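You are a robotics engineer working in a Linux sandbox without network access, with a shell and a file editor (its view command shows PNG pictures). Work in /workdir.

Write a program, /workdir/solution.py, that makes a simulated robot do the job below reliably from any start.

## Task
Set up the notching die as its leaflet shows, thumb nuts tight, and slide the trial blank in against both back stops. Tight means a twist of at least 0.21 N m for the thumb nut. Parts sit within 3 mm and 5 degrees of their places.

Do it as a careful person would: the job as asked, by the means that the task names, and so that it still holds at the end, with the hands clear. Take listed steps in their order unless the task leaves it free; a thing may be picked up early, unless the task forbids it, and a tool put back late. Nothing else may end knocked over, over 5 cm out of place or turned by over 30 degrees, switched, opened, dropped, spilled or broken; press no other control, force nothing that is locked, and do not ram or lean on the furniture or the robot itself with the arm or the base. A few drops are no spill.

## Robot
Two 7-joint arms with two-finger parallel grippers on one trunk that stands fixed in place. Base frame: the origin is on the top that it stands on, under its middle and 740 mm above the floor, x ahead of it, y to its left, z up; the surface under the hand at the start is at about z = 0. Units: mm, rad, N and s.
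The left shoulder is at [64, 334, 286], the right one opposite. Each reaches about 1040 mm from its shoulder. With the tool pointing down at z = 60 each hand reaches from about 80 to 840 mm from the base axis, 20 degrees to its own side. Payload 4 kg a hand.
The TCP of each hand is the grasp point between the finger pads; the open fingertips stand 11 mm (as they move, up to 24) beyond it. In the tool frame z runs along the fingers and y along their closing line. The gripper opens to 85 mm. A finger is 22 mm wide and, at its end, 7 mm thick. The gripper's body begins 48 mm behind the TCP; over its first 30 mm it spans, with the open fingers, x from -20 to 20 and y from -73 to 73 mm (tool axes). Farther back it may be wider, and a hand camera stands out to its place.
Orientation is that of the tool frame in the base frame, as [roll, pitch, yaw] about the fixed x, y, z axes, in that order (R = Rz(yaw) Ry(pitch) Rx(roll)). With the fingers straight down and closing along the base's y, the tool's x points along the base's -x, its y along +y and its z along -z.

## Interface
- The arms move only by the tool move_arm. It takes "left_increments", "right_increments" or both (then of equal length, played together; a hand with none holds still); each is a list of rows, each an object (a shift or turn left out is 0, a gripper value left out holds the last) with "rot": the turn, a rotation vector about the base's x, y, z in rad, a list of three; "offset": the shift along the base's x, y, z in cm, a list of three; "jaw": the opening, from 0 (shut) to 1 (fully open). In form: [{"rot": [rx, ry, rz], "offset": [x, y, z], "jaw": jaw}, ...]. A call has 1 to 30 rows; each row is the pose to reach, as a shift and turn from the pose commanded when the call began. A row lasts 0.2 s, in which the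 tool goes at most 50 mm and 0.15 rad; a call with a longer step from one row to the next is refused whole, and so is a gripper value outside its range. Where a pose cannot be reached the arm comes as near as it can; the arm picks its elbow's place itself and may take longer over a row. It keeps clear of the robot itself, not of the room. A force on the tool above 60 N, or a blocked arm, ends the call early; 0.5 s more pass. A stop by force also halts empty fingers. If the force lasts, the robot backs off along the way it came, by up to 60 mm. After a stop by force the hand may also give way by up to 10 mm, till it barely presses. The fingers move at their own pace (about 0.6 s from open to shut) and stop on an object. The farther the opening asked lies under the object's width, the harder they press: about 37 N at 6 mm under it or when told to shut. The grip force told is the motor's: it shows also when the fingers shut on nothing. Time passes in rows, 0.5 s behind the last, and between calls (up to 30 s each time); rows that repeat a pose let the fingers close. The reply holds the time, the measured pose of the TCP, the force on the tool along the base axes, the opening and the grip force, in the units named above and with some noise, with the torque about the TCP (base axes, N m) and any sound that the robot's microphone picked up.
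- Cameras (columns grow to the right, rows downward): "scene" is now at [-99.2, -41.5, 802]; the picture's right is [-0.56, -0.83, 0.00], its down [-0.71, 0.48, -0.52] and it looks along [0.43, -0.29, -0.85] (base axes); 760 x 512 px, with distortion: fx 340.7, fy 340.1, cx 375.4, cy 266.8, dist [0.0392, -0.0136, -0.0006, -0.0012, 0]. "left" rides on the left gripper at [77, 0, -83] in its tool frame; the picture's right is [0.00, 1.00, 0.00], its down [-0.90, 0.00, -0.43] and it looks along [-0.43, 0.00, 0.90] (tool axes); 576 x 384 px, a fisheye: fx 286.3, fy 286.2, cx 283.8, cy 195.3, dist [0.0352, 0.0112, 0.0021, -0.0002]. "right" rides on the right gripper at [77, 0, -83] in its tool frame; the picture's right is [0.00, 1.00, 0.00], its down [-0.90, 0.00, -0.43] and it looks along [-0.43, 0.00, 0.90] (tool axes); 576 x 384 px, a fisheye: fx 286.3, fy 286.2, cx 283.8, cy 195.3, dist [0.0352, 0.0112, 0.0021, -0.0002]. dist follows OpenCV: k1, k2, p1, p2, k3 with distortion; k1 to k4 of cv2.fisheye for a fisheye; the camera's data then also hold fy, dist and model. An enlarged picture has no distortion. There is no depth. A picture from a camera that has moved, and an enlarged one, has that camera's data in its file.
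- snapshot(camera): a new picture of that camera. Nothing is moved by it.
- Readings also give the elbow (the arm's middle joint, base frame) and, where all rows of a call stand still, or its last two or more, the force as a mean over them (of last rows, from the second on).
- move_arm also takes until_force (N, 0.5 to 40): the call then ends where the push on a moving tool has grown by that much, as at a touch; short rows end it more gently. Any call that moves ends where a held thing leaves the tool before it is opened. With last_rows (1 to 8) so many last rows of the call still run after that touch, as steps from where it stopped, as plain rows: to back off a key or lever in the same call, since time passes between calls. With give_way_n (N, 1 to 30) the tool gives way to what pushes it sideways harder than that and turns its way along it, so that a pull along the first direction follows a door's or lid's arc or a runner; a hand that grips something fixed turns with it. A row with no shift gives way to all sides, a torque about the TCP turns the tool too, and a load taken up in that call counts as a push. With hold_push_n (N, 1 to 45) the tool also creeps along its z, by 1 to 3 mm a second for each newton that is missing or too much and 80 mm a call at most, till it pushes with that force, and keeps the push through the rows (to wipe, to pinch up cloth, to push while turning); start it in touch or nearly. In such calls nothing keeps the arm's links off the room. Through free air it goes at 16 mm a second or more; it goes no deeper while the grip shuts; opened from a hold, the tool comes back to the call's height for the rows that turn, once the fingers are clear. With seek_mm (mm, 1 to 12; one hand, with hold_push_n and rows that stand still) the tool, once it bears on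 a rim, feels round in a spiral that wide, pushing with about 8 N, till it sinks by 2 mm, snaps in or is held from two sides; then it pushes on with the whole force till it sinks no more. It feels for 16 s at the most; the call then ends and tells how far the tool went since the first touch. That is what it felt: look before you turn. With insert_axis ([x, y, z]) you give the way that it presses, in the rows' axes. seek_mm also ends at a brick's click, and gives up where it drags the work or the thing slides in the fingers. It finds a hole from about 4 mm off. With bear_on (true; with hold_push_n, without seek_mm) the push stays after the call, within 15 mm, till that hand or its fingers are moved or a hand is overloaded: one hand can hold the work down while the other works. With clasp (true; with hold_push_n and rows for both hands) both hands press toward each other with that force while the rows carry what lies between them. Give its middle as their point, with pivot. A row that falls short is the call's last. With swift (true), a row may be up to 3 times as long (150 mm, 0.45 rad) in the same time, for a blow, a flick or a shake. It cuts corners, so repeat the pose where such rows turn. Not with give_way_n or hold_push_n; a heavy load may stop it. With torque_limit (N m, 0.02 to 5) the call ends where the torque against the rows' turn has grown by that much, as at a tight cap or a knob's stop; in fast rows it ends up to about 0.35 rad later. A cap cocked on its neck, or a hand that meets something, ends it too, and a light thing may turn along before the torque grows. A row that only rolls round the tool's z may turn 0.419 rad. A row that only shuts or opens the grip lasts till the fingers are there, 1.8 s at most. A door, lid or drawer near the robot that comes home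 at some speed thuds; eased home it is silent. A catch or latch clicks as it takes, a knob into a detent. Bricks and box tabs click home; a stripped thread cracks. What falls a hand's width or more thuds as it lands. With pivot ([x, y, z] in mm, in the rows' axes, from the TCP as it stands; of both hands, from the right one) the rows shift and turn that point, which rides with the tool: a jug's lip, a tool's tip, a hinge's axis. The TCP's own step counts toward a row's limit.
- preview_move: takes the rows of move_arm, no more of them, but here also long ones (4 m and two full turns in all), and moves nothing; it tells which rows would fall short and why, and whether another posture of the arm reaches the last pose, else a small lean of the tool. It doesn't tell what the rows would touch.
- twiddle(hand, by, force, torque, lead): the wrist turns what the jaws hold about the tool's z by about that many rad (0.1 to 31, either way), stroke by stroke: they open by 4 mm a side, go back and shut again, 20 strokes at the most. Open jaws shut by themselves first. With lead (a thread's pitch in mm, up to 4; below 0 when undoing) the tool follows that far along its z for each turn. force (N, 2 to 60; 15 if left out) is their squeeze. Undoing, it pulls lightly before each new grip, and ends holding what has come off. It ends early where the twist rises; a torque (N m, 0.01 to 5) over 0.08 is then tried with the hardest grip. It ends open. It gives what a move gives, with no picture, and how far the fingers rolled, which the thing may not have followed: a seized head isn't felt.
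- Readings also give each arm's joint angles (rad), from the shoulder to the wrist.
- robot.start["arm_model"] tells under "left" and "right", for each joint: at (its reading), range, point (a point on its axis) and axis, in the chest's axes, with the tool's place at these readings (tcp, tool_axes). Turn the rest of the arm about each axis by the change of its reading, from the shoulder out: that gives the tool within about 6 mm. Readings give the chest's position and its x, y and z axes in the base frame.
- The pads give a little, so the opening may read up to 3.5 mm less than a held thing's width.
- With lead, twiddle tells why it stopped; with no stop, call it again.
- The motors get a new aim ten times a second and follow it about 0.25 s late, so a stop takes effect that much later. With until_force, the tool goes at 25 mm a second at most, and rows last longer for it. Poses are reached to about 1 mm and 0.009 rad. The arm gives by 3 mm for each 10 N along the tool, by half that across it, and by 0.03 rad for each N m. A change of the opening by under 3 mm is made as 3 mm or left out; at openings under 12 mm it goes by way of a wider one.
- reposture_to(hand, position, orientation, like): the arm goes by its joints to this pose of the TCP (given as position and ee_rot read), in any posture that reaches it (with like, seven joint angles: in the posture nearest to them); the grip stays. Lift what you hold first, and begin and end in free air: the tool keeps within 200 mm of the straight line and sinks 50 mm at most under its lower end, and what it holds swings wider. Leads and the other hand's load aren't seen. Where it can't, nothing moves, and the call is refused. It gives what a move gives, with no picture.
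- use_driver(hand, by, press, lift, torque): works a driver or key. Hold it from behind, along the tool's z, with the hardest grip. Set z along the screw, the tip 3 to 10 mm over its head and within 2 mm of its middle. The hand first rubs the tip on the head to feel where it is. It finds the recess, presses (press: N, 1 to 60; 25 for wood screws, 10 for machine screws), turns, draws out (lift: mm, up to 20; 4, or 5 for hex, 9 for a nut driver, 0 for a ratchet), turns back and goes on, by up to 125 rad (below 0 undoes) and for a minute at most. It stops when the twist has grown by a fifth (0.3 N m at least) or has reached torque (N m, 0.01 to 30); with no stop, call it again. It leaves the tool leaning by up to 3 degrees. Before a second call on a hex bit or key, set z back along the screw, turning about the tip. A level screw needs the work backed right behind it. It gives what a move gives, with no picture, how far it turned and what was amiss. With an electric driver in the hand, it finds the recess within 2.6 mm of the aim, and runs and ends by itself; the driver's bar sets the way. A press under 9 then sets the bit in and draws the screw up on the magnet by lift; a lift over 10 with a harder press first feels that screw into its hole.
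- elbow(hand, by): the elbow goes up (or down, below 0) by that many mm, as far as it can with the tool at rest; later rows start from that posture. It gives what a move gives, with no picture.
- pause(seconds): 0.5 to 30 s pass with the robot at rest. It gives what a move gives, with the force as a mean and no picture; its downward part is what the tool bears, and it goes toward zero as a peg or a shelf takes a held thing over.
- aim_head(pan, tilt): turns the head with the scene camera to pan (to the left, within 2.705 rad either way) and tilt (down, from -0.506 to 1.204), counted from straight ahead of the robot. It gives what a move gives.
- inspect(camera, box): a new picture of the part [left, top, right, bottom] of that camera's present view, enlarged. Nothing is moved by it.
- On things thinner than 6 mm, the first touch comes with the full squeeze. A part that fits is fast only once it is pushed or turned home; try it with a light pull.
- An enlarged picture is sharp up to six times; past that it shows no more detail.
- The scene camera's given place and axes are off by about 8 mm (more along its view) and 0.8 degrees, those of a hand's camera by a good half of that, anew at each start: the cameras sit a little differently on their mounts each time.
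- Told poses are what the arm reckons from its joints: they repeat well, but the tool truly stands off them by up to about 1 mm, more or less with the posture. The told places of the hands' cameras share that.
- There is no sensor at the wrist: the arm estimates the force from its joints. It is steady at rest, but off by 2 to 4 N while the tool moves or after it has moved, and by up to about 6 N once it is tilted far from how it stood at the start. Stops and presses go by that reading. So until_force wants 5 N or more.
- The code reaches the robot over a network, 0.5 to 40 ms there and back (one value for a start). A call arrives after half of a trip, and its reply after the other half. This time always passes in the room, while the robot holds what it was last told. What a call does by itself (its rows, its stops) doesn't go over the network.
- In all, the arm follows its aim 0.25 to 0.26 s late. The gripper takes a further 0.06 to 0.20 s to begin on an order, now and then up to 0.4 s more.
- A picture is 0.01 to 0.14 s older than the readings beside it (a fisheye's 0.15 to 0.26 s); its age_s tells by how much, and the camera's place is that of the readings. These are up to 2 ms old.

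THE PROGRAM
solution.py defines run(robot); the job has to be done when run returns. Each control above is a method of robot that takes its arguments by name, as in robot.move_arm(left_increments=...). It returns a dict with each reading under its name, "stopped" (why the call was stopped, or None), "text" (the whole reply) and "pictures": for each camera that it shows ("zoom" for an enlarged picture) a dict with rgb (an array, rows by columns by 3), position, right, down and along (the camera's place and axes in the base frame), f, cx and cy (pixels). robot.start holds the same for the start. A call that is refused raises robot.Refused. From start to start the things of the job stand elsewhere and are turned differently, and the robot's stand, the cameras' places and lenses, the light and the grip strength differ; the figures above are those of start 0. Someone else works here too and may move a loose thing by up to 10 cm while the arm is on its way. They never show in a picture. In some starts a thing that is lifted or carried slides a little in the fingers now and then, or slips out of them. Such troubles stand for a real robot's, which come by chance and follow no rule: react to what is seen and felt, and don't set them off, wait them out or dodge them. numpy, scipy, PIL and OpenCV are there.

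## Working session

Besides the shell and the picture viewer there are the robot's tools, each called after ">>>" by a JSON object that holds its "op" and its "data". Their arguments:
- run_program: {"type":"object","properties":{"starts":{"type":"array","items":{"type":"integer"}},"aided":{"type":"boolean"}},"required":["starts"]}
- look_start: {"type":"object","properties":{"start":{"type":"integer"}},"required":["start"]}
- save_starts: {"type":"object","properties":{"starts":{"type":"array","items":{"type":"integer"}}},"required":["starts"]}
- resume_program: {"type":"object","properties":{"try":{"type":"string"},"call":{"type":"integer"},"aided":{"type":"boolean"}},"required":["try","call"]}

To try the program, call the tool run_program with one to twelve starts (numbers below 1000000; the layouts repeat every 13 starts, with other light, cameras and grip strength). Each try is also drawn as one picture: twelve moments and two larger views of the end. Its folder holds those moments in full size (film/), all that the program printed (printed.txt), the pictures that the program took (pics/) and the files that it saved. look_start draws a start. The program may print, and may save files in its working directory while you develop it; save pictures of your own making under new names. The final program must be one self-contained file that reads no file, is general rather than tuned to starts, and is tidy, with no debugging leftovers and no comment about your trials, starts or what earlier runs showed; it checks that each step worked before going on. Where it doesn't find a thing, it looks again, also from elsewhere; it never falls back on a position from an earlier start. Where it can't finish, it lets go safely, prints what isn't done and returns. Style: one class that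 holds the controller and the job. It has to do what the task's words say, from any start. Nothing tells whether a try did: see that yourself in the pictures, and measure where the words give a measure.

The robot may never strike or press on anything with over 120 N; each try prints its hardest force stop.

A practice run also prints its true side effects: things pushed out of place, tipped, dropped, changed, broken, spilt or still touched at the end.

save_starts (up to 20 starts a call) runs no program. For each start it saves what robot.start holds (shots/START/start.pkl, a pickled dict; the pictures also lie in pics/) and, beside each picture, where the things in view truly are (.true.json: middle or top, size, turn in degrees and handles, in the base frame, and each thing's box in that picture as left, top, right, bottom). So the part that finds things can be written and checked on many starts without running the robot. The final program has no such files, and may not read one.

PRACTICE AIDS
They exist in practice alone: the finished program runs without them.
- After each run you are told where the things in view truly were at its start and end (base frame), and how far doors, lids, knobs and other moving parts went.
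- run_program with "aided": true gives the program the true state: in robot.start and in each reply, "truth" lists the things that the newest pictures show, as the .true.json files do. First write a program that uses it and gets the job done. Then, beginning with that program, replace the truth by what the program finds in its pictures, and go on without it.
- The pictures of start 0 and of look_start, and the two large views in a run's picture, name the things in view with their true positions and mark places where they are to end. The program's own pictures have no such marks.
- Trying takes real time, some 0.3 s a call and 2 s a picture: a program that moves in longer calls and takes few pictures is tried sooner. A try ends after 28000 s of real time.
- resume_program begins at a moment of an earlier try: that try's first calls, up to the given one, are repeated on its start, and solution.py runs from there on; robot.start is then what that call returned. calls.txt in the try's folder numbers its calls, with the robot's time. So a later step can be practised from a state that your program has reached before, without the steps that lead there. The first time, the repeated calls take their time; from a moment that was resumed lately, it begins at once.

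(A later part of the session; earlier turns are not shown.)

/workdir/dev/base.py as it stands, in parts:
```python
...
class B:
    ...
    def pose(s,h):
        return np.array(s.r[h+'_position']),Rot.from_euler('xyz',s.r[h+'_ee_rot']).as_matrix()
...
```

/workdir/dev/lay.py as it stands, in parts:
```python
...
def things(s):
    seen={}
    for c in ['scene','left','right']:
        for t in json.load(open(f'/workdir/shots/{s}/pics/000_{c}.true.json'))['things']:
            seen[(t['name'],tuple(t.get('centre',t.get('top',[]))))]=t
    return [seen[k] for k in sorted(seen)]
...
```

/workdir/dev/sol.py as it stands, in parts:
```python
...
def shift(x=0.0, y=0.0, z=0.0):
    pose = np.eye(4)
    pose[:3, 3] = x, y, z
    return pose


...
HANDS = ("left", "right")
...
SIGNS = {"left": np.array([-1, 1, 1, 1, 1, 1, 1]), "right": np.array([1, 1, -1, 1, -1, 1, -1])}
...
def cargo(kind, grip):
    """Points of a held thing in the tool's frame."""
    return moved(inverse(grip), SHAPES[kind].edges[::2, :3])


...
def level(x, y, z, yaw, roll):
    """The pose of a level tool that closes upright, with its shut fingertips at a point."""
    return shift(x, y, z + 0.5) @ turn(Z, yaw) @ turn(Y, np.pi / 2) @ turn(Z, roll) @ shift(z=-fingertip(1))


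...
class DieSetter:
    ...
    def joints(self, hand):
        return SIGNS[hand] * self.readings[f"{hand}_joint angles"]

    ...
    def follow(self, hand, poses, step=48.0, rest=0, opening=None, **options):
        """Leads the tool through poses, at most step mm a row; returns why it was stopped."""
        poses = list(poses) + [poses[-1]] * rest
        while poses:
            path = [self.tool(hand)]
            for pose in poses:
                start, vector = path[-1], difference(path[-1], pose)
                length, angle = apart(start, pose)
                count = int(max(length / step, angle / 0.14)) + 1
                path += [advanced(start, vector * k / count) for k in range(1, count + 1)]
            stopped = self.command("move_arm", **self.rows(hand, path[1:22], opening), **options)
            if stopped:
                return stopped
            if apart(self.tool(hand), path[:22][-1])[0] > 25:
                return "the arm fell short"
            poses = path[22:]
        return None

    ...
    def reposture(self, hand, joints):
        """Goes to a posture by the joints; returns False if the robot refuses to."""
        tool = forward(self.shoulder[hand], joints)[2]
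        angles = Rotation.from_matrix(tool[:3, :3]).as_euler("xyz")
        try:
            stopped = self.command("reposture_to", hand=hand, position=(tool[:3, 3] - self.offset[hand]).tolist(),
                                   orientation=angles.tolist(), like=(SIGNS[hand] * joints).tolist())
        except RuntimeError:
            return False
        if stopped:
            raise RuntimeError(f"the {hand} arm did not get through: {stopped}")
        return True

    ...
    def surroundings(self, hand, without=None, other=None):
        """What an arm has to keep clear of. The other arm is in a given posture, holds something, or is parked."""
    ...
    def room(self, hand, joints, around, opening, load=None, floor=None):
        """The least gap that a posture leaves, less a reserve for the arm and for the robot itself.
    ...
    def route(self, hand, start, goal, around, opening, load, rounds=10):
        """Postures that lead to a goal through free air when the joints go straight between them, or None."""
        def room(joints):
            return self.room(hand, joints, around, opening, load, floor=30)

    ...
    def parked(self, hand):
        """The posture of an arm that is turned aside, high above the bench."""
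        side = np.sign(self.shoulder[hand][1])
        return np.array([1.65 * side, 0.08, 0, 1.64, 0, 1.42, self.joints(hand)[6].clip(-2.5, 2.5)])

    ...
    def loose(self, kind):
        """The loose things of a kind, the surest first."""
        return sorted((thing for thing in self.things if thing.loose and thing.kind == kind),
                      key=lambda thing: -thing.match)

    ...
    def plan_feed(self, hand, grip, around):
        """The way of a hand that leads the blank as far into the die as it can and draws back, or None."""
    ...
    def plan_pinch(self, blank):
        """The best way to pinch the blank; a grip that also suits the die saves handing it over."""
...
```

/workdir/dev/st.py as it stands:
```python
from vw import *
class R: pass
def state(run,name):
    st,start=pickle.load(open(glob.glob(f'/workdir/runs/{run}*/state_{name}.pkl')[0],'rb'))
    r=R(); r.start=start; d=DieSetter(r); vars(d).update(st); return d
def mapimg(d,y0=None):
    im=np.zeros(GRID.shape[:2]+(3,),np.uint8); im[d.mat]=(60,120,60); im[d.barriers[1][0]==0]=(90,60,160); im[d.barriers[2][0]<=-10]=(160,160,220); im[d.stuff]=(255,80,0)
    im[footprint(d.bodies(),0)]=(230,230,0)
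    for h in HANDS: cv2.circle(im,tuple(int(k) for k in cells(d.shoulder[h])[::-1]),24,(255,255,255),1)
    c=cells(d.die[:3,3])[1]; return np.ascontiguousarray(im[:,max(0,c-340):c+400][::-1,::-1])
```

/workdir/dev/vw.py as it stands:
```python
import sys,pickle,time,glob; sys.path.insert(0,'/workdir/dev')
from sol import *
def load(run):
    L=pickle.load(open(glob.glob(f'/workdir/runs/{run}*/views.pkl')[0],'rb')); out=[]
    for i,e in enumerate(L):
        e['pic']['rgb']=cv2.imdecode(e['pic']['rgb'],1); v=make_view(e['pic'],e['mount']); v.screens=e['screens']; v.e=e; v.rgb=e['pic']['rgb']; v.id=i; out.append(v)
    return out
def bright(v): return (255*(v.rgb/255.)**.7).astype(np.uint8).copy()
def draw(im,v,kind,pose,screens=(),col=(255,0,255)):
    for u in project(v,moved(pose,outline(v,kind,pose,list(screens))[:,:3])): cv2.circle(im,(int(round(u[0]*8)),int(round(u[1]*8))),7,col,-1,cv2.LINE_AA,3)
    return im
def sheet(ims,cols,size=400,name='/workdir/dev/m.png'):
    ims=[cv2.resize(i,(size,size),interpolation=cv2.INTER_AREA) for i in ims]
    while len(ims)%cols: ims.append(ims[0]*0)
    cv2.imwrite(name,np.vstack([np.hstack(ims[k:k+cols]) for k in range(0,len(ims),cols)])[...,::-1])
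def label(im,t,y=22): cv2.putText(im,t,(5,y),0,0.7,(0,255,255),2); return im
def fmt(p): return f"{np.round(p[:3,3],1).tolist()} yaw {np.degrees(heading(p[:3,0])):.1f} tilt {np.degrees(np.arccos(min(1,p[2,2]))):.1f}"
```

>>> {"op": "run_program", "data": {"starts": [143,145,146,147,148,149,150,151,152,153,154,155]}}

```text
start 143: the program ran to its end; ended at 1092 s after 385 calls; force stops 0; side effects: none; picture: runs/019_start143/film.png
truly, at the start (base frame, mm): die insert middle [57.0, -241.0, 7.0], turned -126.0 degrees; die insert middle [145.0, -406.0, 7.0], turned 179.0 degrees; die insert middle [198.0, -974.0, 7.0], turned 176.0 degrees; die insert middle [437.0, -870.0, 7.0], turned -43.0 degrees; back stop middle [285.0, -801.0, 15.0], turned 131.0 degrees; side gauge middle [554.0, -100.0, 4.0], turned 147.0 degrees; stripper bar middle [520.0, -261.0, 5.0], turned -90.0 degrees; back stop middle [467.0, -963.0, 15.0], turned -61.0 degrees; side gauge middle [160.0, -742.0, 4.0], turned -83.0 degrees; stripper bar middle [351.0, -764.0, 5.0], turned 0.0 degrees; trial blank middle [322.0, -246.0, 40.0], turned -115.0 degrees; thumb nut middle [169.0, -623.0, 8.0], turned 99.0 degrees; thumb nut middle [452.0, -697.0, 8.0], turned -48.0 degrees; stop holder middle [291.0, -865.0, 9.0], turned -90.0 degrees; hairpin strap middle [439.0, -45.0, 6.0], turned -90.0 degrees; hairpin strap middle [371.0, -45.0, 6.0], turned -90.0 degrees
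truly, at the end (base frame, mm): die insert middle [274.0, -435.0, 57.0], turned 90.0 degrees; die insert middle [388.0, -435.0, 57.0], turned 90.0 degrees; die insert middle [388.0, -625.0, 57.0], turned -90.0 degrees; die insert middle [274.0, -625.0, 57.0], turned -90.0 degrees; back stop middle [399.0, -490.0, 66.0], turned -170.0 degrees; side gauge middle [331.0, -423.0, 68.0], turned 90.0 degrees; stripper bar middle [331.0, -626.0, 77.0], turned -90.0 degrees; back stop middle [399.0, -570.0, 66.0], turned -41.0 degrees; side gauge middle [331.0, -636.0, 68.0], turned -90.0 degrees; stripper bar middle [331.0, -433.0, 77.0], turned 90.0 degrees; trial blank middle [269.0, -176.0, 25.0], turned -137.0 degrees; thumb nut middle [331.0, -423.0, 89.0], turned 106.0 degrees; thumb nut middle [331.0, -637.0, 89.0], turned -73.0 degrees; clamp nut middle [236.0, -75.0, 9.0], turned 90.0 degrees; clamp washer middle [301.0, -72.0, 15.0], turned -90.0 degrees; blank stand middle [336.0, -252.0, 20.0], turned -115.0 degrees
Trying again, since the right hand did not get through: stopped in row 4 (right hand): the held thing left the tool; the commanded pose is now the measured one.
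Trying again, since the stripper is not seen in the fingers.
Trying again, since the right arm finds no free way.
Trying again, since the right arm finds no free way.
Trying again, since the right arm finds no free way.
Trying again, since the right arm finds no free way.
Trying again, since the right arm finds no free way.
Trying again, since the right arm finds no free way.
Trying again, since the right arm finds no free way.
Stopped, since the right arm finds no free way. Not done: sliding the blank in.

start 145: the program ran to its end; ended at 1299 s after 460 calls; force stops 0; side effects: none; picture: runs/019_start145/film.png
truly, at the start (base frame, mm): die insert middle [120.0, 211.0, 7.0], turned 142.0 degrees; die insert middle [167.0, 393.0, 7.0], turned 81.0 degrees; die insert middle [72.0, -125.0, 7.0], turned -156.0 degrees; die insert middle [149.0, 14.0, 7.0], turned 39.0 degrees; back stop middle [237.0, -31.0, 15.0], turned -13.0 degrees; side gauge middle [622.0, 480.0, 4.0], turned 39.0 degrees; stripper bar middle [474.0, 426.0, 5.0], turned -12.0 degrees; back stop middle [376.0, -252.0, 15.0], turned 27.0 degrees; side gauge middle [459.0, -168.0, 4.0], turned 101.0 degrees; stripper bar middle [362.0, -49.0, 5.0], turned 1.0 degrees; trial blank middle [284.0, 467.0, 40.0], turned -60.0 degrees; thumb nut middle [482.0, -53.0, 8.0], turned -48.0 degrees; thumb nut middle [190.0, -54.0, 8.0], turned 88.0 degrees; blank stand middle [297.0, 474.0, 20.0], turned -60.0 degrees; stop holder middle [291.0, -165.0, 9.0], turned -90.0 degrees; die leaflet middle [627.0, 166.0, 133.0], turned -91.0 degrees
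truly, at the end (base frame, mm): die insert middle [388.0, 265.0, 57.0], turned 91.0 degrees; die insert middle [274.0, 265.0, 57.0], turned 90.0 degrees; die insert middle [274.0, 75.0, 57.0], turned -90.0 degrees; die insert middle [388.0, 75.0, 57.0], turned -90.0 degrees; back stop middle [399.0, 211.0, 66.0], turned 45.0 degrees; side gauge middle [331.0, 277.0, 68.0], turned -90.0 degrees; stripper bar middle [331.0, 73.0, 77.0], turned -90.0 degrees; back stop middle [399.0, 130.0, 66.0], turned 175.0 degrees; side gauge middle [331.0, 64.0, 68.0], turned 90.0 degrees; stripper bar middle [331.0, 267.0, 77.0], turned 90.0 degrees; trial blank middle [332.0, 171.0, 65.0], turned -90.0 degrees; thumb nut middle [331.0, 277.0, 89.0], turned 38.0 degrees; thumb nut middle [331.0, 63.0, 89.0], turned 86.0 degrees; folded work shirt middle [250.0, -602.0, 29.0], turned -89.0 degrees; clamp nut middle [236.0, 685.0, 9.0], turned 90.0 degrees; clamp nut middle [236.0, 625.0, 9.0], turned 90.0 degrees
Trying again, since the blank is not seen in the fingers.
The die is set up and the blank is in.

start 146: the program ran to its end; ended at 1365 s after 597 calls; force stops 0; side effects: none; picture: runs/019_start146/film.png
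truly, at the start (base frame, mm): die insert middle [121.0, -219.0, 7.0], turned -142.0 degrees; die insert middle [152.0, -376.0, 7.0], turned -33.0 degrees; die insert middle [116.0, -483.0, 7.0], turned 138.0 degrees; die insert middle [64.0, -762.0, 7.0], turned 167.0 degrees; back stop middle [282.0, -820.0, 15.0], turned -77.0 degrees; side gauge middle [538.0, -235.0, 4.0], turned 155.0 degrees; stripper bar middle [407.0, -341.0, 5.0], turned 162.0 degrees; back stop middle [283.0, -873.0, 15.0], turned -78.0 degrees; side gauge middle [431.0, -746.0, 4.0], turned -168.0 degrees; stripper bar middle [353.0, -843.0, 5.0], turned -1.0 degrees; trial blank middle [275.0, -300.0, 40.0], turned -75.0 degrees; thumb nut middle [189.0, -742.0, 8.0], turned 58.0 degrees; thumb nut middle [135.0, -825.0, 8.0], turned 120.0 degrees; hairpin strap middle [389.0, -95.0, 6.0], turned -90.0 degrees; clamping leaflet middle [547.0, 170.0, 133.0], turned -90.0 degrees; hairpin strap middle [321.0, -95.0, 6.0], turned -90.0 degrees
truly, at the end (base frame, mm): die insert middle [338.0, -485.0, 57.0], turned 90.0 degrees; die insert middle [338.0, -675.0, 57.0], turned -90.0 degrees; die insert middle [224.0, -485.0, 57.0], turned 90.0 degrees; die insert middle [224.0, -675.0, 57.0], turned -90.0 degrees; back stop middle [348.0, -620.0, 66.0], turned 127.0 degrees; side gauge middle [281.0, -686.0, 68.0], turned 90.0 degrees; stripper bar middle [281.0, -483.0, 77.0], turned 90.0 degrees; back stop middle [348.0, -540.0, 66.0], turned -130.0 degrees; side gauge middle [281.0, -473.0, 68.0], turned -90.0 degrees; stripper bar middle [281.0, -676.0, 77.0], turned -90.0 degrees; trial blank middle [275.0, -300.0, 40.0], turned -75.0 degrees; thumb nut middle [281.0, -474.0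, 90.0], turned -145.0 degrees; thumb nut middle [281.0, -686.0, 97.0], turned 133.0 degrees; piercing die middle [206.0, 445.0, 15.0], turned -90.0 degrees
Trying again, since the right arm did not get through: stopped (right hand): the held thing left the tool; the commanded pose is now the measured one.
Trying again, since the gauge does not go onto its seat.
Trying again, since the right hand did not get through: stopped in row 4 (right hand): the held thing left the tool; the commanded pose is now the measured one.
Trying again, since the right hand did not get through: stopped in row 4 (right hand): the held thing left the tool; the commanded pose is now the measured one.
Trying again, since the nut does not sit on its seat.
Stopped, since no nut was found. Not done: setting the nuts, tightening the nuts, sliding the blank in.

start 147: the program ran to its end; ended at 1311 s after 436 calls; force stops 0; side effects: none; picture: runs/019_start147/film.png
truly, at the start (base frame, mm): die insert middle [232.0, 566.0, 7.0], turned 68.0 degrees; die insert middle [158.0, 300.0, 7.0], turned 177.0 degrees; die insert middle [199.0, 362.0, 7.0], turned -22.0 degrees; die insert middle [187.0, -96.0, 7.0], turned 82.0 degrees; back stop middle [243.0, 21.0, 15.0], turned -31.0 degrees; side gauge middle [617.0, 503.0, 4.0], turned 170.0 degrees; stripper bar middle [450.0, 360.0, 5.0], turned -146.0 degrees; back stop middle [236.0, -205.0, 15.0], turned 24.0 degrees; side gauge middle [105.0, 40.0, 4.0], turned -179.0 degrees; stripper bar middle [389.0, -93.0, 5.0], turned -155.0 degrees; trial blank middle [289.0, 446.0, 40.0], turned -101.0 degrees; thumb nut middle [231.0, 123.0, 8.0], turned -6.0 degrees; thumb nut middle [194.0, -6.0, 8.0], turned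 37.0 degrees; blank stand middle [303.0, 443.0, 20.0], turned -101.0 degrees; stop holder middle [291.0, -165.0, 9.0], turned -90.0 degrees; clamp washer middle [301.0, 628.0, 15.0], turned -90.0 degrees
truly, at the end (base frame, mm): die insert middle [274.0, 75.0, 57.0], turned -90.0 degrees; die insert middle [274.0, 265.0, 57.0], turned 90.0 degrees; die insert middle [387.0, 75.0, 57.0], turned -89.0 degrees; die insert middle [388.0, 265.0, 57.0], turned 91.0 degrees; back stop middle [399.0, 211.0, 66.0], turned -34.0 degrees; side gauge middle [331.0, 277.0, 68.0], turned 90.0 degrees; stripper bar middle [331.0, 267.0, 77.0], turned 90.0 degrees; back stop middle [399.0, 131.0, 66.0], turned 52.0 degrees; side gauge middle [330.0, 64.0, 68.0], turned 90.0 degrees; stripper bar middle [331.0, 74.0, 77.0], turned -90.0 degrees; trial blank middle [332.0, 170.0, 65.0], turned -90.0 degrees; thumb nut middle [331.0, 277.0, 89.0], turned 46.0 degrees; thumb nut middle [331.0, 64.0, 89.0], turned 40.0 degrees; folded work shirt middle [250.0, -602.0, 29.0], turned -89.0 degrees; clamp nut middle [236.0, 685.0, 9.0], turned 90.0 degrees; clamp nut middle [236.0, 625.0, 9.0], turned 90.0 degrees
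The die is set up and the blank is in.

start 148: the program ran to its end; ended at 1483 s after 431 calls; force stops 0; side effects: none; picture: runs/019_start148/film.png
truly, at the start (base frame, mm): die insert middle [214.0, -504.0, 7.0], turned 0.0 degrees; die insert middle [403.0, -148.0, 7.0], turned 4.0 degrees; die insert middle [194.0, -429.0, 7.0], turned -161.0 degrees; die insert middle [186.0, -639.0, 7.0], turned 142.0 degrees; back stop middle [212.0, -742.0, 15.0], turned -39.0 degrees; side gauge middle [635.0, -250.0, 4.0], turned 36.0 degrees; stripper bar middle [197.0, -306.0, 5.0], turned 92.0 degrees; back stop middle [104.0, -900.0, 15.0], turned -130.0 degrees; side gauge middle [461.0, -870.0, 4.0], turned -105.0 degrees; stripper bar middle [73.0, -753.0, 5.0], turned 69.0 degrees; trial blank middle [340.0, -252.0, 40.0], turned -95.0 degrees; thumb nut middle [272.0, -704.0, 8.0], turned 75.0 degrees; thumb nut middle [256.0, -767.0, 8.0], turned 71.0 degrees; hairpin strap middle [439.0, -45.0, 6.0], turned -90.0 degrees; hairpin strap middle [371.0, -45.0, 6.0], turned -90.0 degrees; clamping leaflet middle [597.0, 220.0, 133.0], turned -90.0 degrees
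truly, at the end (base frame, mm): die insert middle [274.0, -625.0, 57.0], turned -91.0 degrees; die insert middle [389.0, -625.0, 57.0], turned -91.0 degrees; die insert middle [274.0, -435.0, 57.0], turned 90.0 degrees; die insert middle [388.0, -435.0, 57.0], turned 90.0 degrees; back stop middle [398.0, -490.0, 66.0], turned -10.0 degrees; side gauge middle [331.0, -424.0, 68.0], turned 90.0 degrees; stripper bar middle [331.0, -626.0, 77.0], turned -90.0 degrees; back stop middle [398.0, -570.0, 66.0], turned 20.0 degrees; side gauge middle [331.0, -637.0, 68.0], turned -90.0 degrees; stripper bar middle [331.0, -434.0, 77.0], turned 90.0 degrees; trial blank middle [341.0, -251.0, 40.0], turned -94.0 degrees; thumb nut middle [331.0, -423.0, 89.0], turned 105.0 degrees; thumb nut middle [331.0, -637.0, 89.0], turned 69.0 degrees; piercing die middle [256.0, 495.0, 15.0], turned -90.0 degrees
Trying again, since the left arm finds no free way.
Trying again, since the left arm finds no free way.
Trying again, since the left arm finds no free way.
Trying again, since the left arm finds no free way.
Trying again, since the left arm finds no free way.
Trying again, since the left arm finds no free way.
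Trying again, since the left arm finds no free way.
Stopped, since the left arm finds no free way. Not done: sliding the blank in.

start 149: the program ran to its end; ended at 1348 s after 455 calls; force stops 0; side effects: none; picture: runs/019_start149/film.png
truly, at the start (base frame, mm): die insert middle [194.0, 364.0, 7.0], turned 0.0 degrees; die insert middle [126.0, 469.0, 7.0], turned 136.0 degrees; die insert middle [464.0, -21.0, 7.0], turned 123.0 degrees; die insert middle [213.0, -228.0, 7.0], turned -1.0 degrees; back stop middle [175.0, -3.0, 15.0], turned 149.0 degrees; side gauge middle [578.0, 478.0, 4.0], turned -54.0 degrees; stripper bar middle [441.0, 407.0, 5.0], turned 0.0 degrees; back stop middle [217.0, -91.0, 15.0], turned -71.0 degrees; side gauge middle [465.0, -198.0, 4.0], turned -175.0 degrees; stripper bar middle [373.0, -44.0, 5.0], turned -10.0 degrees; trial blank middle [335.0, 462.0, 40.0], turned -88.0 degrees; thumb nut middle [202.0, 102.0, 8.0], turned -150.0 degrees; thumb nut middle [194.0, 38.0, 8.0], turned 97.0 degrees; blank stand middle [350.0, 463.0, 20.0], turned -88.0 degrees; clamp washer middle [301.0, 628.0, 15.0], turned -90.0 degrees; hairpin strap middle [439.0, 655.0, 6.0], turned -90.0 degrees
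truly, at the end (base frame, mm): die insert middle [274.0, 75.0, 57.0], turned -90.0 degrees; die insert middle [274.0, 265.0, 57.0], turned 90.0 degrees; die insert middle [388.0, 75.0, 57.0], turned -90.0 degrees; die insert middle [388.0, 265.0, 57.0], turned 90.0 degrees; back stop middle [399.0, 130.0, 66.0], turned -123.0 degrees; side gauge middle [331.0, 63.0, 68.0], turned 90.0 degrees; stripper bar middle [331.0, 266.0, 77.0], turned 90.0 degrees; back stop middle [399.0, 210.0, 66.0], turned -14.0 degrees; side gauge middle [331.0, 276.0, 68.0], turned 90.0 degrees; stripper bar middle [331.0, 73.0, 77.0], turned -90.0 degrees; trial blank middle [332.0, 170.0, 65.0], turned -90.0 degrees; thumb nut middle [331.0, 277.0, 89.0], turned 169.0 degrees; thumb nut middle [331.0, 64.0, 89.0], turned 68.0 degrees; folded work shirt middle [250.0, -602.0, 29.0], turned -89.0 degrees; clamp nut middle [236.0, 685.0, 9.0], turned 90.0 degrees; clamp nut middle [236.0, 625.0, 9.0], turned 90.0 degrees
Trying again, since the left hand did not get through: stopped in row 4 (left hand): the held thing left the tool; the commanded pose is now the measured one.
Trying again, since the gauge was not gripped.
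The die is set up and the blank is in.

start 150: the program ran to its end; ended at 1342 s after 482 calls; force stops 0; side effects: none; picture: runs/019_start150/film.png
truly, at the start (base frame, mm): die insert middle [218.0, -514.0, 7.0], turned 58.0 degrees; die insert middle [48.0, -441.0, 7.0], turned -150.0 degrees; die insert middle [195.0, -627.0, 7.0], turned 74.0 degrees; die insert middle [149.0, -454.0, 7.0], turned 43.0 degrees; back stop middle [223.0, -787.0, 7.0], turned 97.0 degrees; side gauge middle [438.0, -156.0, 4.0], turned 81.0 degrees; stripper bar middle [534.0, -252.0, 5.0], turned 111.0 degrees; back stop middle [79.0, -822.0, 15.0], turned -4.0 degrees; side gauge middle [379.0, -969.0, 4.0], turned -158.0 degrees; stripper bar middle [459.0, -622.0, 5.0], turned -166.0 degrees; trial blank middle [250.0, -241.0, 40.0], turned -64.0 degrees; thumb nut middle [442.0, -746.0, 8.0], turned 52.0 degrees; thumb nut middle [242.0, -717.0, 8.0], turned -126.0 degrees; stop holder middle [272.0, -824.0, 9.0], turned -85.0 degrees; hairpin strap middle [439.0, -45.0, 6.0], turned -90.0 degrees; hairpin strap middle [371.0, -45.0, 6.0], turned -90.0 degrees
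truly, at the end (base frame, mm): die insert middle [388.0, -435.0, 57.0], turned 90.0 degrees; die insert middle [388.0, -625.0, 57.0], turned -90.0 degrees; die insert middle [274.0, -625.0, 57.0], turned -90.0 degrees; die insert middle [274.0, -435.0, 57.0], turned 91.0 degrees; back stop middle [399.0, -570.0, 66.0], turned -15.0 degrees; side gauge middle [331.0, -636.0, 68.0], turned 90.0 degrees; stripper bar middle [331.0, -433.0, 77.0], turned 90.0 degrees; back stop middle [399.0, -490.0, 66.0], turned 113.0 degrees; side gauge middle [331.0, -424.0, 68.0], turned 90.0 degrees; stripper bar middle [331.0, -626.0, 77.0], turned -90.0 degrees; trial blank middle [332.0, -530.0, 65.0], turned -90.0 degrees; thumb nut middle [331.0, -637.0, 89.0], turned 16.0 degrees; thumb nut middle [331.0, -423.0, 89.0], turned -111.0 degrees; stop holder middle [272.0, -824.0, 9.0], turned -85.0 degrees; piercing die middle [256.0, 495.0, 15.0], turned -90.0 degrees
Trying again, since the insert was not gripped.
Trying again, since the insert is not seen in the fingers.
Trying again, since the insert is not seen in the fingers.
Trying again, since the blank does not go in under the strippers.
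The die is set up and the blank is in.

start 151: the program ran to its end; ended at 1695 s after 605 calls; force stops 0; side effects: none; picture: runs/019_start151/film.png
truly, at the start (base frame, mm): die insert middle [171.0, 232.0, 7.0], turned 2.0 degrees; die insert middle [300.0, 370.0, 7.0], turned 166.0 degrees; die insert middle [108.0, -3.0, 7.0], turned 158.0 degrees; die insert middle [378.0, -282.0, 7.0], turned 57.0 degrees; back stop middle [278.0, -54.0, 7.0], turned -64.0 degrees; side gauge middle [441.0, 175.0, 4.0], turned -16.0 degrees; stripper bar middle [181.0, 457.0, 5.0], turned -148.0 degrees; back stop middle [330.0, -147.0, 15.0], turned 53.0 degrees; side gauge middle [105.0, -176.0, 4.0], turned 108.0 degrees; stripper bar middle [426.0, -149.0, 5.0], turned 58.0 degrees; trial blank middle [394.0, 456.0, 40.0], turned -73.0 degrees; thumb nut middle [203.0, 165.0, 8.0], turned 77.0 degrees; thumb nut middle [199.0, 80.0, 8.0], turned 30.0 degrees; blank stand middle [408.0, 460.0, 20.0], turned -73.0 degrees; die leaflet middle [630.0, 170.0, 133.0], turned -90.0 degrees; hairpin strap middle [439.0, 655.0, 6.0], turned -90.0 degrees
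truly, at the end (base frame, mm): die insert middle [388.0, 75.0, 57.0], turned -90.0 degrees; die insert middle [274.0, 265.0, 57.0], turned 90.0 degrees; die insert middle [388.0, 265.0, 57.0], turned 90.0 degrees; die insert middle [274.0, 75.0, 57.0], turned -90.0 degrees; back stop middle [398.0, 210.0, 66.0], turned -48.0 degrees; side gauge middle [331.0, 277.0, 68.0], turned 90.0 degrees; stripper bar middle [331.0, 267.0, 77.0], turned 90.0 degrees; back stop middle [398.0, 130.0, 66.0], turned 84.0 degrees; side gauge middle [331.0, 63.0, 68.0], turned -90.0 degrees; stripper bar middle [331.0, 74.0, 77.0], turned -90.0 degrees; trial blank middle [530.0, -158.0, 0.0], turned 160.0 degrees; thumb nut middle [331.0, 277.0, 89.0], turned 134.0 degrees; thumb nut middle [331.0, 64.0, 89.0], turned 146.0 degrees; folded work shirt middle [250.0, -602.0, 29.0], turned -89.0 degrees; clamp nut middle [236.0, 685.0, 9.0], turned 90.0 degrees; clamp nut middle [236.0, 625.0, 9.0], turned 90.0 degrees
Trying again, since the left arm did not get through: stopped (left hand): the held thing left the tool; the commanded pose is now the measured one.
Trying again, since the gauge is not seen in the fingers.
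Trying again, since the left hand did not get through: stopped in row 4 (left hand): the held thing left the tool; the commanded pose is now the measured one.
Trying again, since the blank does not go in under the strippers.
Trying again, since the blank is not seen in the fingers.
Trying again, since the blank is not seen in the fingers.
Trying again, since the blank is not seen in the fingers.
Trying again, since the blank is not seen in the fingers.
Trying again, since the blank is not seen in the fingers.
Trying again, since the blank is not seen in the fingers.
Stopped, since the blank is not seen in the fingers. Not done: sliding the blank in.

start 152: the program ran to its end; ended at 1397 s after 507 calls; force stops 0; side effects: none; picture: runs/019_start152/film.png
truly, at the start (base frame, mm): die insert middle [175.0, 347.0, 7.0], turned 125.0 degrees; die insert middle [130.0, 503.0, 7.0], turned 115.0 degrees; die insert middle [124.0, 151.0, 7.0], turned 97.0 degrees; die insert middle [208.0, -248.0, 7.0], turned 133.0 degrees; back stop middle [192.0, -91.0, 15.0], turned -151.0 degrees; side gauge middle [551.0, 563.0, 4.0], turned 162.0 degrees; stripper bar middle [453.0, 443.0, 5.0], turned 15.0 degrees; back stop middle [410.0, -262.0, 15.0], turned 51.0 degrees; side gauge middle [489.0, 174.0, 4.0], turned 10.0 degrees; stripper bar middle [434.0, -103.0, 5.0], turned 14.0 degrees; trial blank middle [327.0, 454.0, 40.0], turned -100.0 degrees; thumb nut middle [153.0, 31.0, 8.0], turned -158.0 degrees; thumb nut middle [304.0, -58.0, 8.0], turned 88.0 degrees; die leaflet middle [630.0, 170.0, 133.0], turned -90.0 degrees; blank stand middle [342.0, 452.0, 20.0], turned -100.0 degrees; stop holder middle [291.0, -165.0, 9.0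], turned -90.0 degrees
truly, at the end (base frame, mm): die insert middle [274.0, 265.0, 57.0], turned 90.0 degrees; die insert middle [274.0, 75.0, 57.0], turned -90.0 degrees; die insert middle [388.0, 75.0, 57.0], turned -90.0 degrees; die insert middle [388.0, 265.0, 57.0], turned 90.0 degrees; back stop middle [399.0, 210.0, 66.0], turned -34.0 degrees; side gauge middle [331.0, 63.0, 68.0], turned 90.0 degrees; stripper bar middle [331.0, 74.0, 77.0], turned -90.0 degrees; back stop middle [399.0, 131.0, 66.0], turned -160.0 degrees; side gauge middle [331.0, 277.0, 68.0], turned 90.0 degrees; stripper bar middle [331.0, 267.0, 77.0], turned 90.0 degrees; trial blank middle [332.0, 170.0, 65.0], turned -90.0 degrees; thumb nut middle [331.0, 277.0, 89.0], turned -155.0 degrees; thumb nut middle [331.0, 64.0, 89.0], turned 84.0 degrees; folded work shirt middle [250.0, -602.0, 29.0], turned -89.0 degrees; clamp nut middle [236.0, 685.0, 9.0], turned 90.0 degrees; clamp nut middle [236.0, 625.0, 9.0], turned 90.0 degrees
Trying again, since the gauge was not gripped.
Trying again, since the stripper is not seen in the fingers.
Trying again, since the left arm did not get through: stopped (left hand): the held thing left the tool; the commanded pose is now the measured one.
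Trying again, since the stripper is not seen in the fingers.
The die is set up and the blank is in.

start 153: the program ran to its end; ended at 1280 s after 426 calls; force stops 0; side effects: none; picture: runs/019_start153/film.png
truly, at the start (base frame, mm): die insert middle [149.0, 246.0, 7.0], turned 168.0 degrees; die insert middle [501.0, 522.0, 7.0], turned 51.0 degrees; die insert middle [410.0, -168.0, 7.0], turned -114.0 degrees; die insert middle [258.0, -13.0, 7.0], turned 88.0 degrees; back stop middle [201.0, -87.0, 15.0], turned -92.0 degrees; side gauge middle [583.0, 485.0, 4.0], turned -158.0 degrees; stripper bar middle [253.0, 394.0, 5.0], turned 115.0 degrees; back stop middle [268.0, -283.0, 15.0], turned -63.0 degrees; side gauge middle [441.0, -38.0, 4.0], turned -18.0 degrees; stripper bar middle [535.0, -144.0, 5.0], turned 14.0 degrees; trial blank middle [415.0, 406.0, 40.0], turned -90.0 degrees; thumb nut middle [114.0, 58.0, 8.0], turned -82.0 degrees; thumb nut middle [373.0, -105.0, 8.0], turned 108.0 degrees; die leaflet middle [626.0, 158.0, 133.0], turned -89.0 degrees; stop holder middle [291.0, -165.0, 9.0], turned -90.0 degrees
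truly, at the end (base frame, mm): die insert middle [274.0, 265.0, 57.0], turned 90.0 degrees; die insert middle [388.0, 75.0, 57.0], turned -90.0 degrees; die insert middle [274.0, 75.0, 57.0], turned -90.0 degrees; die insert middle [388.0, 265.0, 57.0], turned 90.0 degrees; back stop middle [399.0, 130.0, 66.0], turned -153.0 degrees; side gauge middle [331.0, 276.0, 68.0], turned 90.0 degrees; stripper bar middle [332.0, 74.0, 77.0], turned -90.0 degrees; back stop middle [399.0, 210.0, 66.0], turned 26.0 degrees; side gauge middle [331.0, 63.0, 68.0], turned 90.0 degrees; stripper bar middle [331.0, 267.0, 77.0], turned 90.0 degrees; trial blank middle [332.0, 169.0, 65.0], turned -90.0 degrees; thumb nut middle [331.0, 277.0, 89.0], turned -112.0 degrees; thumb nut middle [331.0, 64.0, 89.0], turned -135.0 degrees; folded work shirt middle [250.0, -602.0, 29.0], turned -89.0 degrees; clamp nut middle [236.0, 685.0, 9.0], turned 90.0 degrees; clamp nut middle [236.0, 625.0, 9.0], turned 90.0 degrees
The die is set up and the blank is in.

start 154: the program ran to its end; ended at 1946 s after 608 calls; force stops 0; side effects: none; picture: runs/019_start154/film.png
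truly, at the start (base frame, mm): die insert middle [460.0, -267.0, 7.0], turned 138.0 degrees; die insert middle [232.0, -48.0, 7.0], turned -6.0 degrees; die insert middle [216.0, -355.0, 7.0], turned -134.0 degrees; die insert middle [195.0, -646.0, 7.0], turned 43.0 degrees; back stop middle [225.0, -777.0, 20.0], turned -59.0 degrees; side gauge middle [598.0, -141.0, 4.0], turned 54.0 degrees; stripper bar middle [362.0, -142.0, 5.0], turned -3.0 degrees; back stop middle [316.0, -873.0, 15.0], turned 104.0 degrees; side gauge middle [421.0, -814.0, 4.0], turned 6.0 degrees; stripper bar middle [448.0, -475.0, 5.0], turned 17.0 degrees; trial blank middle [223.0, -192.0, 40.0], turned -126.0 degrees; thumb nut middle [357.0, -707.0, 8.0], turned 104.0 degrees; thumb nut middle [421.0, -600.0, 8.0], turned 101.0 degrees; hairpin strap middle [439.0, 55.0, 6.0], turned -90.0 degrees; hairpin strap middle [371.0, 55.0, 6.0], turned -90.0 degrees; stop holder middle [237.0, -796.0, 9.0], turned -59.0 degrees
truly, at the end (base frame, mm): die insert middle [388.0, -335.0, 57.0], turned 89.0 degrees; die insert middle [274.0, -525.0, 57.0], turned -90.0 degrees; die insert middle [274.0, -335.0, 57.0], turned 91.0 degrees; die insert middle [388.0, -525.0, 57.0], turned -90.0 degrees; back stop middle [398.0, -390.0, 66.0], turned 61.0 degrees; side gauge middle [331.0, -323.0, 68.0], turned -90.0 degrees; stripper bar middle [331.0, -526.0, 77.0], turned -90.0 degrees; back stop middle [399.0, -470.0, 66.0], turned -166.0 degrees; side gauge middle [331.0, -537.0, 68.0], turned 90.0 degrees; stripper bar middle [331.0, -333.0, 77.0], turned 90.0 degrees; trial blank middle [154.0, -156.0, 21.0], turned -126.0 degrees; thumb nut middle [331.0, -537.0, 89.0], turned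 72.0 degrees; thumb nut middle [331.0, -323.0, 89.0], turned 133.0 degrees; piercing die middle [256.0, 595.0, 15.0], turned -90.0 degrees; stop holder middle [236.0, -795.0, 9.0], turned -59.0 degrees
Trying again, since the stop cannot be reached.
Trying again, since the stop cannot be reached.
Trying again, since the stop cannot be reached.
Trying again, since the stop cannot be reached.
Trying again, since the stop cannot be reached.
Trying again, since the right arm finds no free way.
Trying again, since the right arm finds no free way.
Trying again, since the right arm finds no free way.
Trying again, since the right arm finds no free way.
Trying again, since the right arm finds no free way.
Trying again, since the right arm finds no free way.
Trying again, since the right arm finds no free way.
Stopped, since the right arm finds no free way. Not done: sliding the blank in.

start 155: the program ran to its end; ended at 2047 s after 642 calls; force stops 0; side effects: none; picture: runs/019_start155/film.png
truly, at the start (base frame, mm): die insert middle [214.0, 189.0, 7.0], turned -19.0 degrees; die insert middle [119.0, 228.0, 7.0], turned -177.0 degrees; die insert middle [212.0, 71.0, 7.0], turned 111.0 degrees; die insert middle [265.0, -255.0, 7.0], turned 18.0 degrees; back stop middle [172.0, -141.0, 20.0], turned -107.0 degrees; side gauge middle [469.0, 462.0, 4.0], turned -143.0 degrees; stripper bar middle [327.0, 412.0, 5.0], turned -13.0 degrees; back stop middle [447.0, -199.0, 15.0], turned 41.0 degrees; side gauge middle [378.0, -246.0, 4.0], turned 171.0 degrees; stripper bar middle [303.0, -47.0, 5.0], turned 90.0 degrees; trial blank middle [202.0, 452.0, 40.0], turned -77.0 degrees; thumb nut middle [432.0, -48.0, 8.0], turned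 -137.0 degrees; thumb nut middle [407.0, -135.0, 8.0], turned 166.0 degrees; die leaflet middle [621.0, 97.0, 133.0], turned -90.0 degrees; stop holder middle [166.0, -162.0, 9.0], turned -107.0 degrees; blank stand middle [217.0, 456.0, 20.0], turned -77.0 degrees
truly, at the end (base frame, mm): die insert middle [274.0, 265.0, 57.0], turned 90.0 degrees; die insert middle [388.0, 266.0, 57.0], turned 90.0 degrees; die insert middle [388.0, 75.0, 57.0], turned -90.0 degrees; die insert middle [274.0, 75.0, 57.0], turned -90.0 degrees; back stop middle [399.0, 210.0, 66.0], turned 74.0 degrees; side gauge middle [331.0, 64.0, 68.0], turned -90.0 degrees; stripper bar middle [331.0, 73.0, 77.0], turned -90.0 degrees; back stop middle [399.0, 130.0, 66.0], turned 163.0 degrees; side gauge middle [331.0, 277.0, 68.0], turned -90.0 degrees; stripper bar middle [331.0, 267.0, 77.0], turned 90.0 degrees; trial blank middle [332.0, 170.0, 65.0], turned -90.0 degrees; thumb nut middle [331.0, 64.0, 89.0], turned -170.0 degrees; thumb nut middle [331.0, 277.0, 89.0], turned -166.0 degrees; folded work shirt middle [250.0, -602.0, 29.0], turned -89.0 degrees; clamp nut middle [236.0, 685.0, 9.0], turned 90.0 degrees; clamp nut middle [236.0, 625.0, 9.0], turned 90.0 degrees
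Trying again, since the stop cannot be reached.
Trying again, since the stop cannot be reached.
Trying again, since the stop cannot be reached.
Trying again, since the stop cannot be reached.
Trying again, since the stop cannot be reached.
The die is set up and the blank is in.
```

```bash
cd /workdir/dev; for r in 143 154 148; do echo == $r; grep -m1 -A22 "<< plan_pinch" ../runs/019_start$r/trace.txt | sed -e 's/reposture_to/rp/; s/move_arm/mv/; s/; the commanded pose is now the measured one//' | grep -v "inspect$" | cut -c1-230; done
```

```text
== 143
<< plan_pinch ('right', 'tip [-32.0, -6.0, 0.0] dir 7 roll 1', 4.07)
#368 t=1044.8 rp r n=0 p=[159.8, -179.7, 266.6] F=[1.4, 0.0, 0.1] o=84.8 q=[1.18, -0.25, 0.26, 2.2, -0.03, 1.22, -0.65]   
#369 t=1047.2 rp r n=0 p=[6.3, -143.6, 339.9] F=[0.1, 0.6, 0.0] o=84.8 q=[1.88, -0.27, 0.07, 1.97, -0.03, 1.46, -0.69]   
#370 t=1049.8 rp r n=0 p=[-112.6, -257.2, 416.4] F=[0.1, -0.1, 1.3] o=84.8 q=[2.62, -0.3, -0.07, 1.75, -0.02, 1.69, -0.74]   
#371 t=1053.3 rp r n=0 p=[56.2, -234.2, 98.1] F=[0.5, -0.1, 0.1] o=84.8 q=[2.67, 0.82, 0.36, 2.3, 0.08, 1.01, -0.83]   
#372 t=1055.6 rp r n=0 p=[215.8, -195.9, 182.4] F=[0.5, -0.4, 0.3] o=84.8 q=[2.78, 1.19, 0.98, 2.48, 0.28, 0.75, -0.79]   
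#373 t=1056.8 rp r n=0 p=[215.6, -195.6, 121.9] F=[0.5, -0.9, -0.5] o=84.8 q=[2.74, 1.36, 0.84, 2.42, 0.13, 0.68, -0.81]   
#374 t=1057.7 mv r n=2 p=[214.7, -196.5, 123.0] F=[0.5, -0.7, 0.0] o=54.1 q=[2.74, 1.36, 0.84, 2.42, 0.13, 0.68, -0.81]   
  view 92 right eye [ 162. -103.  140.]
#376 t=1059.8 mv r n=8 p=[228.4, -217.7, 62.6] F=[1.2, -0.8, 0.6] o=54.1 q=[2.7, 1.53, 0.68, 2.4, 0.01, 0.55, -0.89]   
  view 93 right eye [ 176. -124.   80.]
#378 t=1062.5 mv r n=10 p=[269.4, -230.6, 62.0] F=[0.6, -0.4, 0.4] o=54.1 q=[2.62, 1.62, 0.7, 2.47, 0.02, 0.35, -0.88]   
#379 t=1064.0 mv r n=1 p=[269.3, -230.4, 61.7] F=[0.6, -0.5, 0.3] o=0.8 q=[2.62, 1.62, 0.7, 2.47, 0.02, 0.35, -0.88]   
#380 t=1067.1 mv r n=13 p=[248.4, -179.7, 122.6] F=[1.1, -1.0, -1.7] o=0.8 q=[2.65, 1.41, 0.91, 2.42, 0.17, 0.57, -0.77]   
>> feed 
<< FAIL feed the right arm finds no free way
>> recover
#381 t=1071.6 mv r n=8 p=[241.5, -163.8, 182.5] F=[0.4, -0.3, -1.5] o=0.8 q=[2.7, 1.25, 1.07, 2.42, 0.29, 0.69, -0.68]   
>> feed 
<< FAIL feed the right arm finds no free way
>> recover
== 154
<< plan_pinch ('right', 'tip [-39.0, -14.0, -0.0] dir 45 roll 1', 3.4)
#585 t=1858.0 rp r n=0 p=[20.9, -123.7, 341.3] F=[0.4, 2.0, -1.6] o=85.1 q=[1.68, -0.25, -0.05, 1.96, -0.01, 1.43, -0.65]   
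#586 t=1861.7 rp r n=0 p=[-117.8, -273.0, 416.2] F=[-0.1, 2.7, -0.2] o=85.1 q=[2.69, -0.3, -0.08, 1.75, -0.02, 1.69, -1.66]   
#587 t=1864.1 rp r n=0 p=[-75.7, -204.8, 204.9] F=[-2.1, 2.4, 0.5] o=85.1 q=[2.78, 0.4, -0.07, 2.05, 0.28, 1.42, -1.75]   
#588 t=1866.6 rp r n=0 p=[96.0, -195.7, 126.1] F=[-2.6, 1.4, -0.5] o=85.1 q=[2.82, 1.1, -0.01, 2.35, 0.53, 1.13, -1.74]   
#589 t=1867.5 mv r n=2 p=[94.6, -195.6, 126.0] F=[-2.0, 2.0, -1.5] o=58.3 q=[2.82, 1.1, -0.01, 2.35, 0.52, 1.14, -1.73]   
  view 150 right eye [   6. -136.  137.]
#591 t=1869.7 mv r n=8 p=[95.8, -195.2, 65.8] F=[-1.0, 3.1, 0.7] o=58.3 q=[2.83, 1.28, 0.0, 2.27, 0.55, 1.04, -1.78]   
  view 151 right eye [   7. -136.   77.]
#593 t=1873.4 mv r n=15 p=[161.3, -185.3, 65.3] F=[-3.7, 3.0, -1.5] o=58.3 q=[2.8, 1.38, 0.12, 2.42, 0.72, 0.79, -1.89]   
#594 t=1874.7 mv r n=1 p=[161.1, -185.2, 65.0] F=[-2.0, 2.6, -2.5] o=0.9 q=[2.8, 1.38, 0.12, 2.42, 0.72, 0.8, -1.89]   
#595 t=1877.6 mv r n=12 p=[123.8, -166.1, 125.5] F=[-0.9, 2.3, -1.8] o=0.9 q=[2.77, 1.12, 0.1, 2.4, 0.65, 1.04, -1.72]   
>> feed 
<< FAIL feed the right arm finds no free way
>> recover
#596 t=1883.2 mv r n=8 p=[108.3, -158.7, 186.0] F=[-2.3, 1.2, -2.8] o=0.9 q=[2.76, 0.89, 0.09, 2.4, 0.62, 1.24, -1.59]   
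>> feed 
<< FAIL feed the right arm finds no free way
>> recover
>> feed 
<< FAIL feed the right arm finds no free way
== 148
<< plan_pinch ('left', 'tip [-32.0, 50.0, 0.0] dir 7 roll 1', 5.85)
#359 t=1100.4 rp r n=0 p=[308.6, -533.4, 307.1] F=[-0.4, 0.1, 0.9] o=85.3 q=[-0.52, 0.04, 0.18, 1.82, -0.0, 1.28, 0.78]   
#360 t=1103.8 rp r n=0 p=[32.5, -673.3, 349.1] F=[0.9, 0.7, 0.0] o=85.3 q=[-1.58, 0.08, 0.09, 1.64, -0.01, 1.42, 0.79]   
#361 t=1104.8 mv r n=2 p=[34.2, -673.3, 348.5] F=[0.0, 0.7, -0.5] o=85.3 q=[-1.57, 0.08, 0.08, 1.65, 0.0, 1.42, 0.78]   
<< FAIL pinch the left arm finds no free way
>> recover
>> see_blank
>> find blank
<< find [([341.0, -252.0, 40.0], 0.99)]
#362 t=1121.5 rp r n=0 p=[308.1, -532.8, 307.7] F=[0.1, -0.8, -0.3] o=85.3 q=[-0.62, 0.04, 0.07, 1.82, 0.0, 1.28, 0.77]   
#363 t=1124.5 rp r n=0 p=[342.1, -250.1, 267.7] F=[0.7, -0.3, -0.5] o=85.3 q=[-0.11, 0.03, -0.39, 1.97, 0.02, 1.15, 0.76]   
#364 t=1125.4 mv r n=2 p=[342.2, -250.5, 267.7] F=[0.1, 0.0, -0.6] o=85.3 q=[-0.11, 0.02, -0.39, 1.97, 0.01, 1.14, 0.77]   
  view 92 right eye [ 384. -185.  345.]
#366 t=1134.5 rp r n=0 p=[341.9, -251.7, 267.4] F=[-0.4, -0.1, -1.2] o=85.3 q=[-0.05, 0.03, -0.32, 1.97, 0.01, 1.15, -1.31]   
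#367 t=1135.4 mv r n=2 p=[342.9, -251.2, 267.3] F=[-0.3, 0.1, -1.7] o=85.3 q=[-0.04, 0.03, -0.32, 1.97, 0.01, 1.14, -1.34]   
  view 93 right eye [ 379. -321.  344.]
<< see_blank [341.6, -251.9, 40.8] yaw -4.7 tilt 0.0
>> pinch blank [341.6, -251.9, 40.8] yaw -4.7 tilt 0.0
>> plan_pinch blank [341.6, -251.9, 40.8] yaw -4.7 tilt 0.0
<< plan_pinch ('left', 'tip [-33.0, 51.0, -0.0] dir 8 roll 1', 5.86)
#369 t=1153.3 rp r n=0 p=[309.8, -537.3, 307.1] F=[-1.0, 0.7, 1.4] o=85.3 q=[-0.75, 0.06, -0.05, 1.8, -0.0, 1.28, -1.32]   
```

```bash
cd /workdir/dev; cat > t30.py <<'E'
from st import *
def case(run,hand,q,op,grip=None):
    d=state(run,'blank'); blank=d.loose('blank')[0]
    d.stand=SimpleNamespace(kind='stand',pose=shift(z=-blank.pose[2,3])@blank.pose@shift(15),loose=False); d.things.append(d.stand)
    mate=HANDS[hand=='left']; d.readings[hand+'_joint angles']=np.array(q)*SIGNS[hand]; d.readings[mate+'_joint angles']=SIGNS[mate]*d.parked(mate)
    return d,blank
CASES=[]
for run,q,g in (('019_start143',[2.65,1.41,0.91,2.42,0.17,0.57,-0.77],(-32,-6,7.5)),('019_start154',[2.77,1.12,0.1,2.4,0.65,1.04,-1.72],(-39,-14,45))):
    d,blank=case(run,'right',np.array(q)*SIGNS['right'],1); grip=level(g[0],g[1],0,np.radians(g[2]),np.pi/2)
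    d.load=SimpleNamespace(thing=blank,hand='right',grip=grip,width=1); ar=d.surroundings('right')
    CASES.append((d,'right',d.joints('right'),d.plan_feed('right',grip,ar).joints,ar,1,cargo('blank',grip)))
d,blank=case('019_start148','left',[1.65,.08,0,1.64,0,1.42,0],85); p=d.plan_pinch(blank)
CASES.append((d,p.hand,d.joints('left'),p.joints,d.surroundings('left'),85,None))
pickle.dump([(vars(c[0]),)+c[1:] for c in CASES],open('/tmp/cases.pkl','wb'))
for d,h,a,b,ar,op,load in CASES:
    t=time.time(); r=[d.room(h,q,ar,op,load,30) for q in 50*[a,b]]; print(a.round(2),b.round(2),np.round(r[:2]),(time.time()-t)/100)
    t=time.time(); print(d.route(h,a,b,ar,op,load) is not None,time.time()-t)
    for e in (a,b):
        q=np.r_[d.parked(h)[:6],e[6]]; print('  to park',d.route(h,e,q,ar,op,load) is not None)
E
sed -i 's/^class R: pass/from types import SimpleNamespace as R/' st.py; python3 t30.py
```

```text
[ 2.65  1.41 -0.91  2.42 -0.17  0.57  0.77] [-2.09  1.16 -0.31  2.13  0.78  1.62  1.29] [ 5. 44.] 0.0012014508247375488
False 1.14847993850708
  to park False
  to park True
[ 2.77  1.12 -0.1   2.4  -0.65  1.04  1.72] [-1.97  1.14  0.    2.    0.38  1.53  1.61] [29.  7.] 0.0013317108154296876
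False 2.231168508529663
  to park False
  to park True
[1.65 0.08 0.   1.64 0.   1.42 0.  ] [-2.24  1.38  0.9   1.41  0.49  1.02  2.55] [99. 18.] 0.0009012103080749511
False 14.726401090621948
  to park True
  to park False
```

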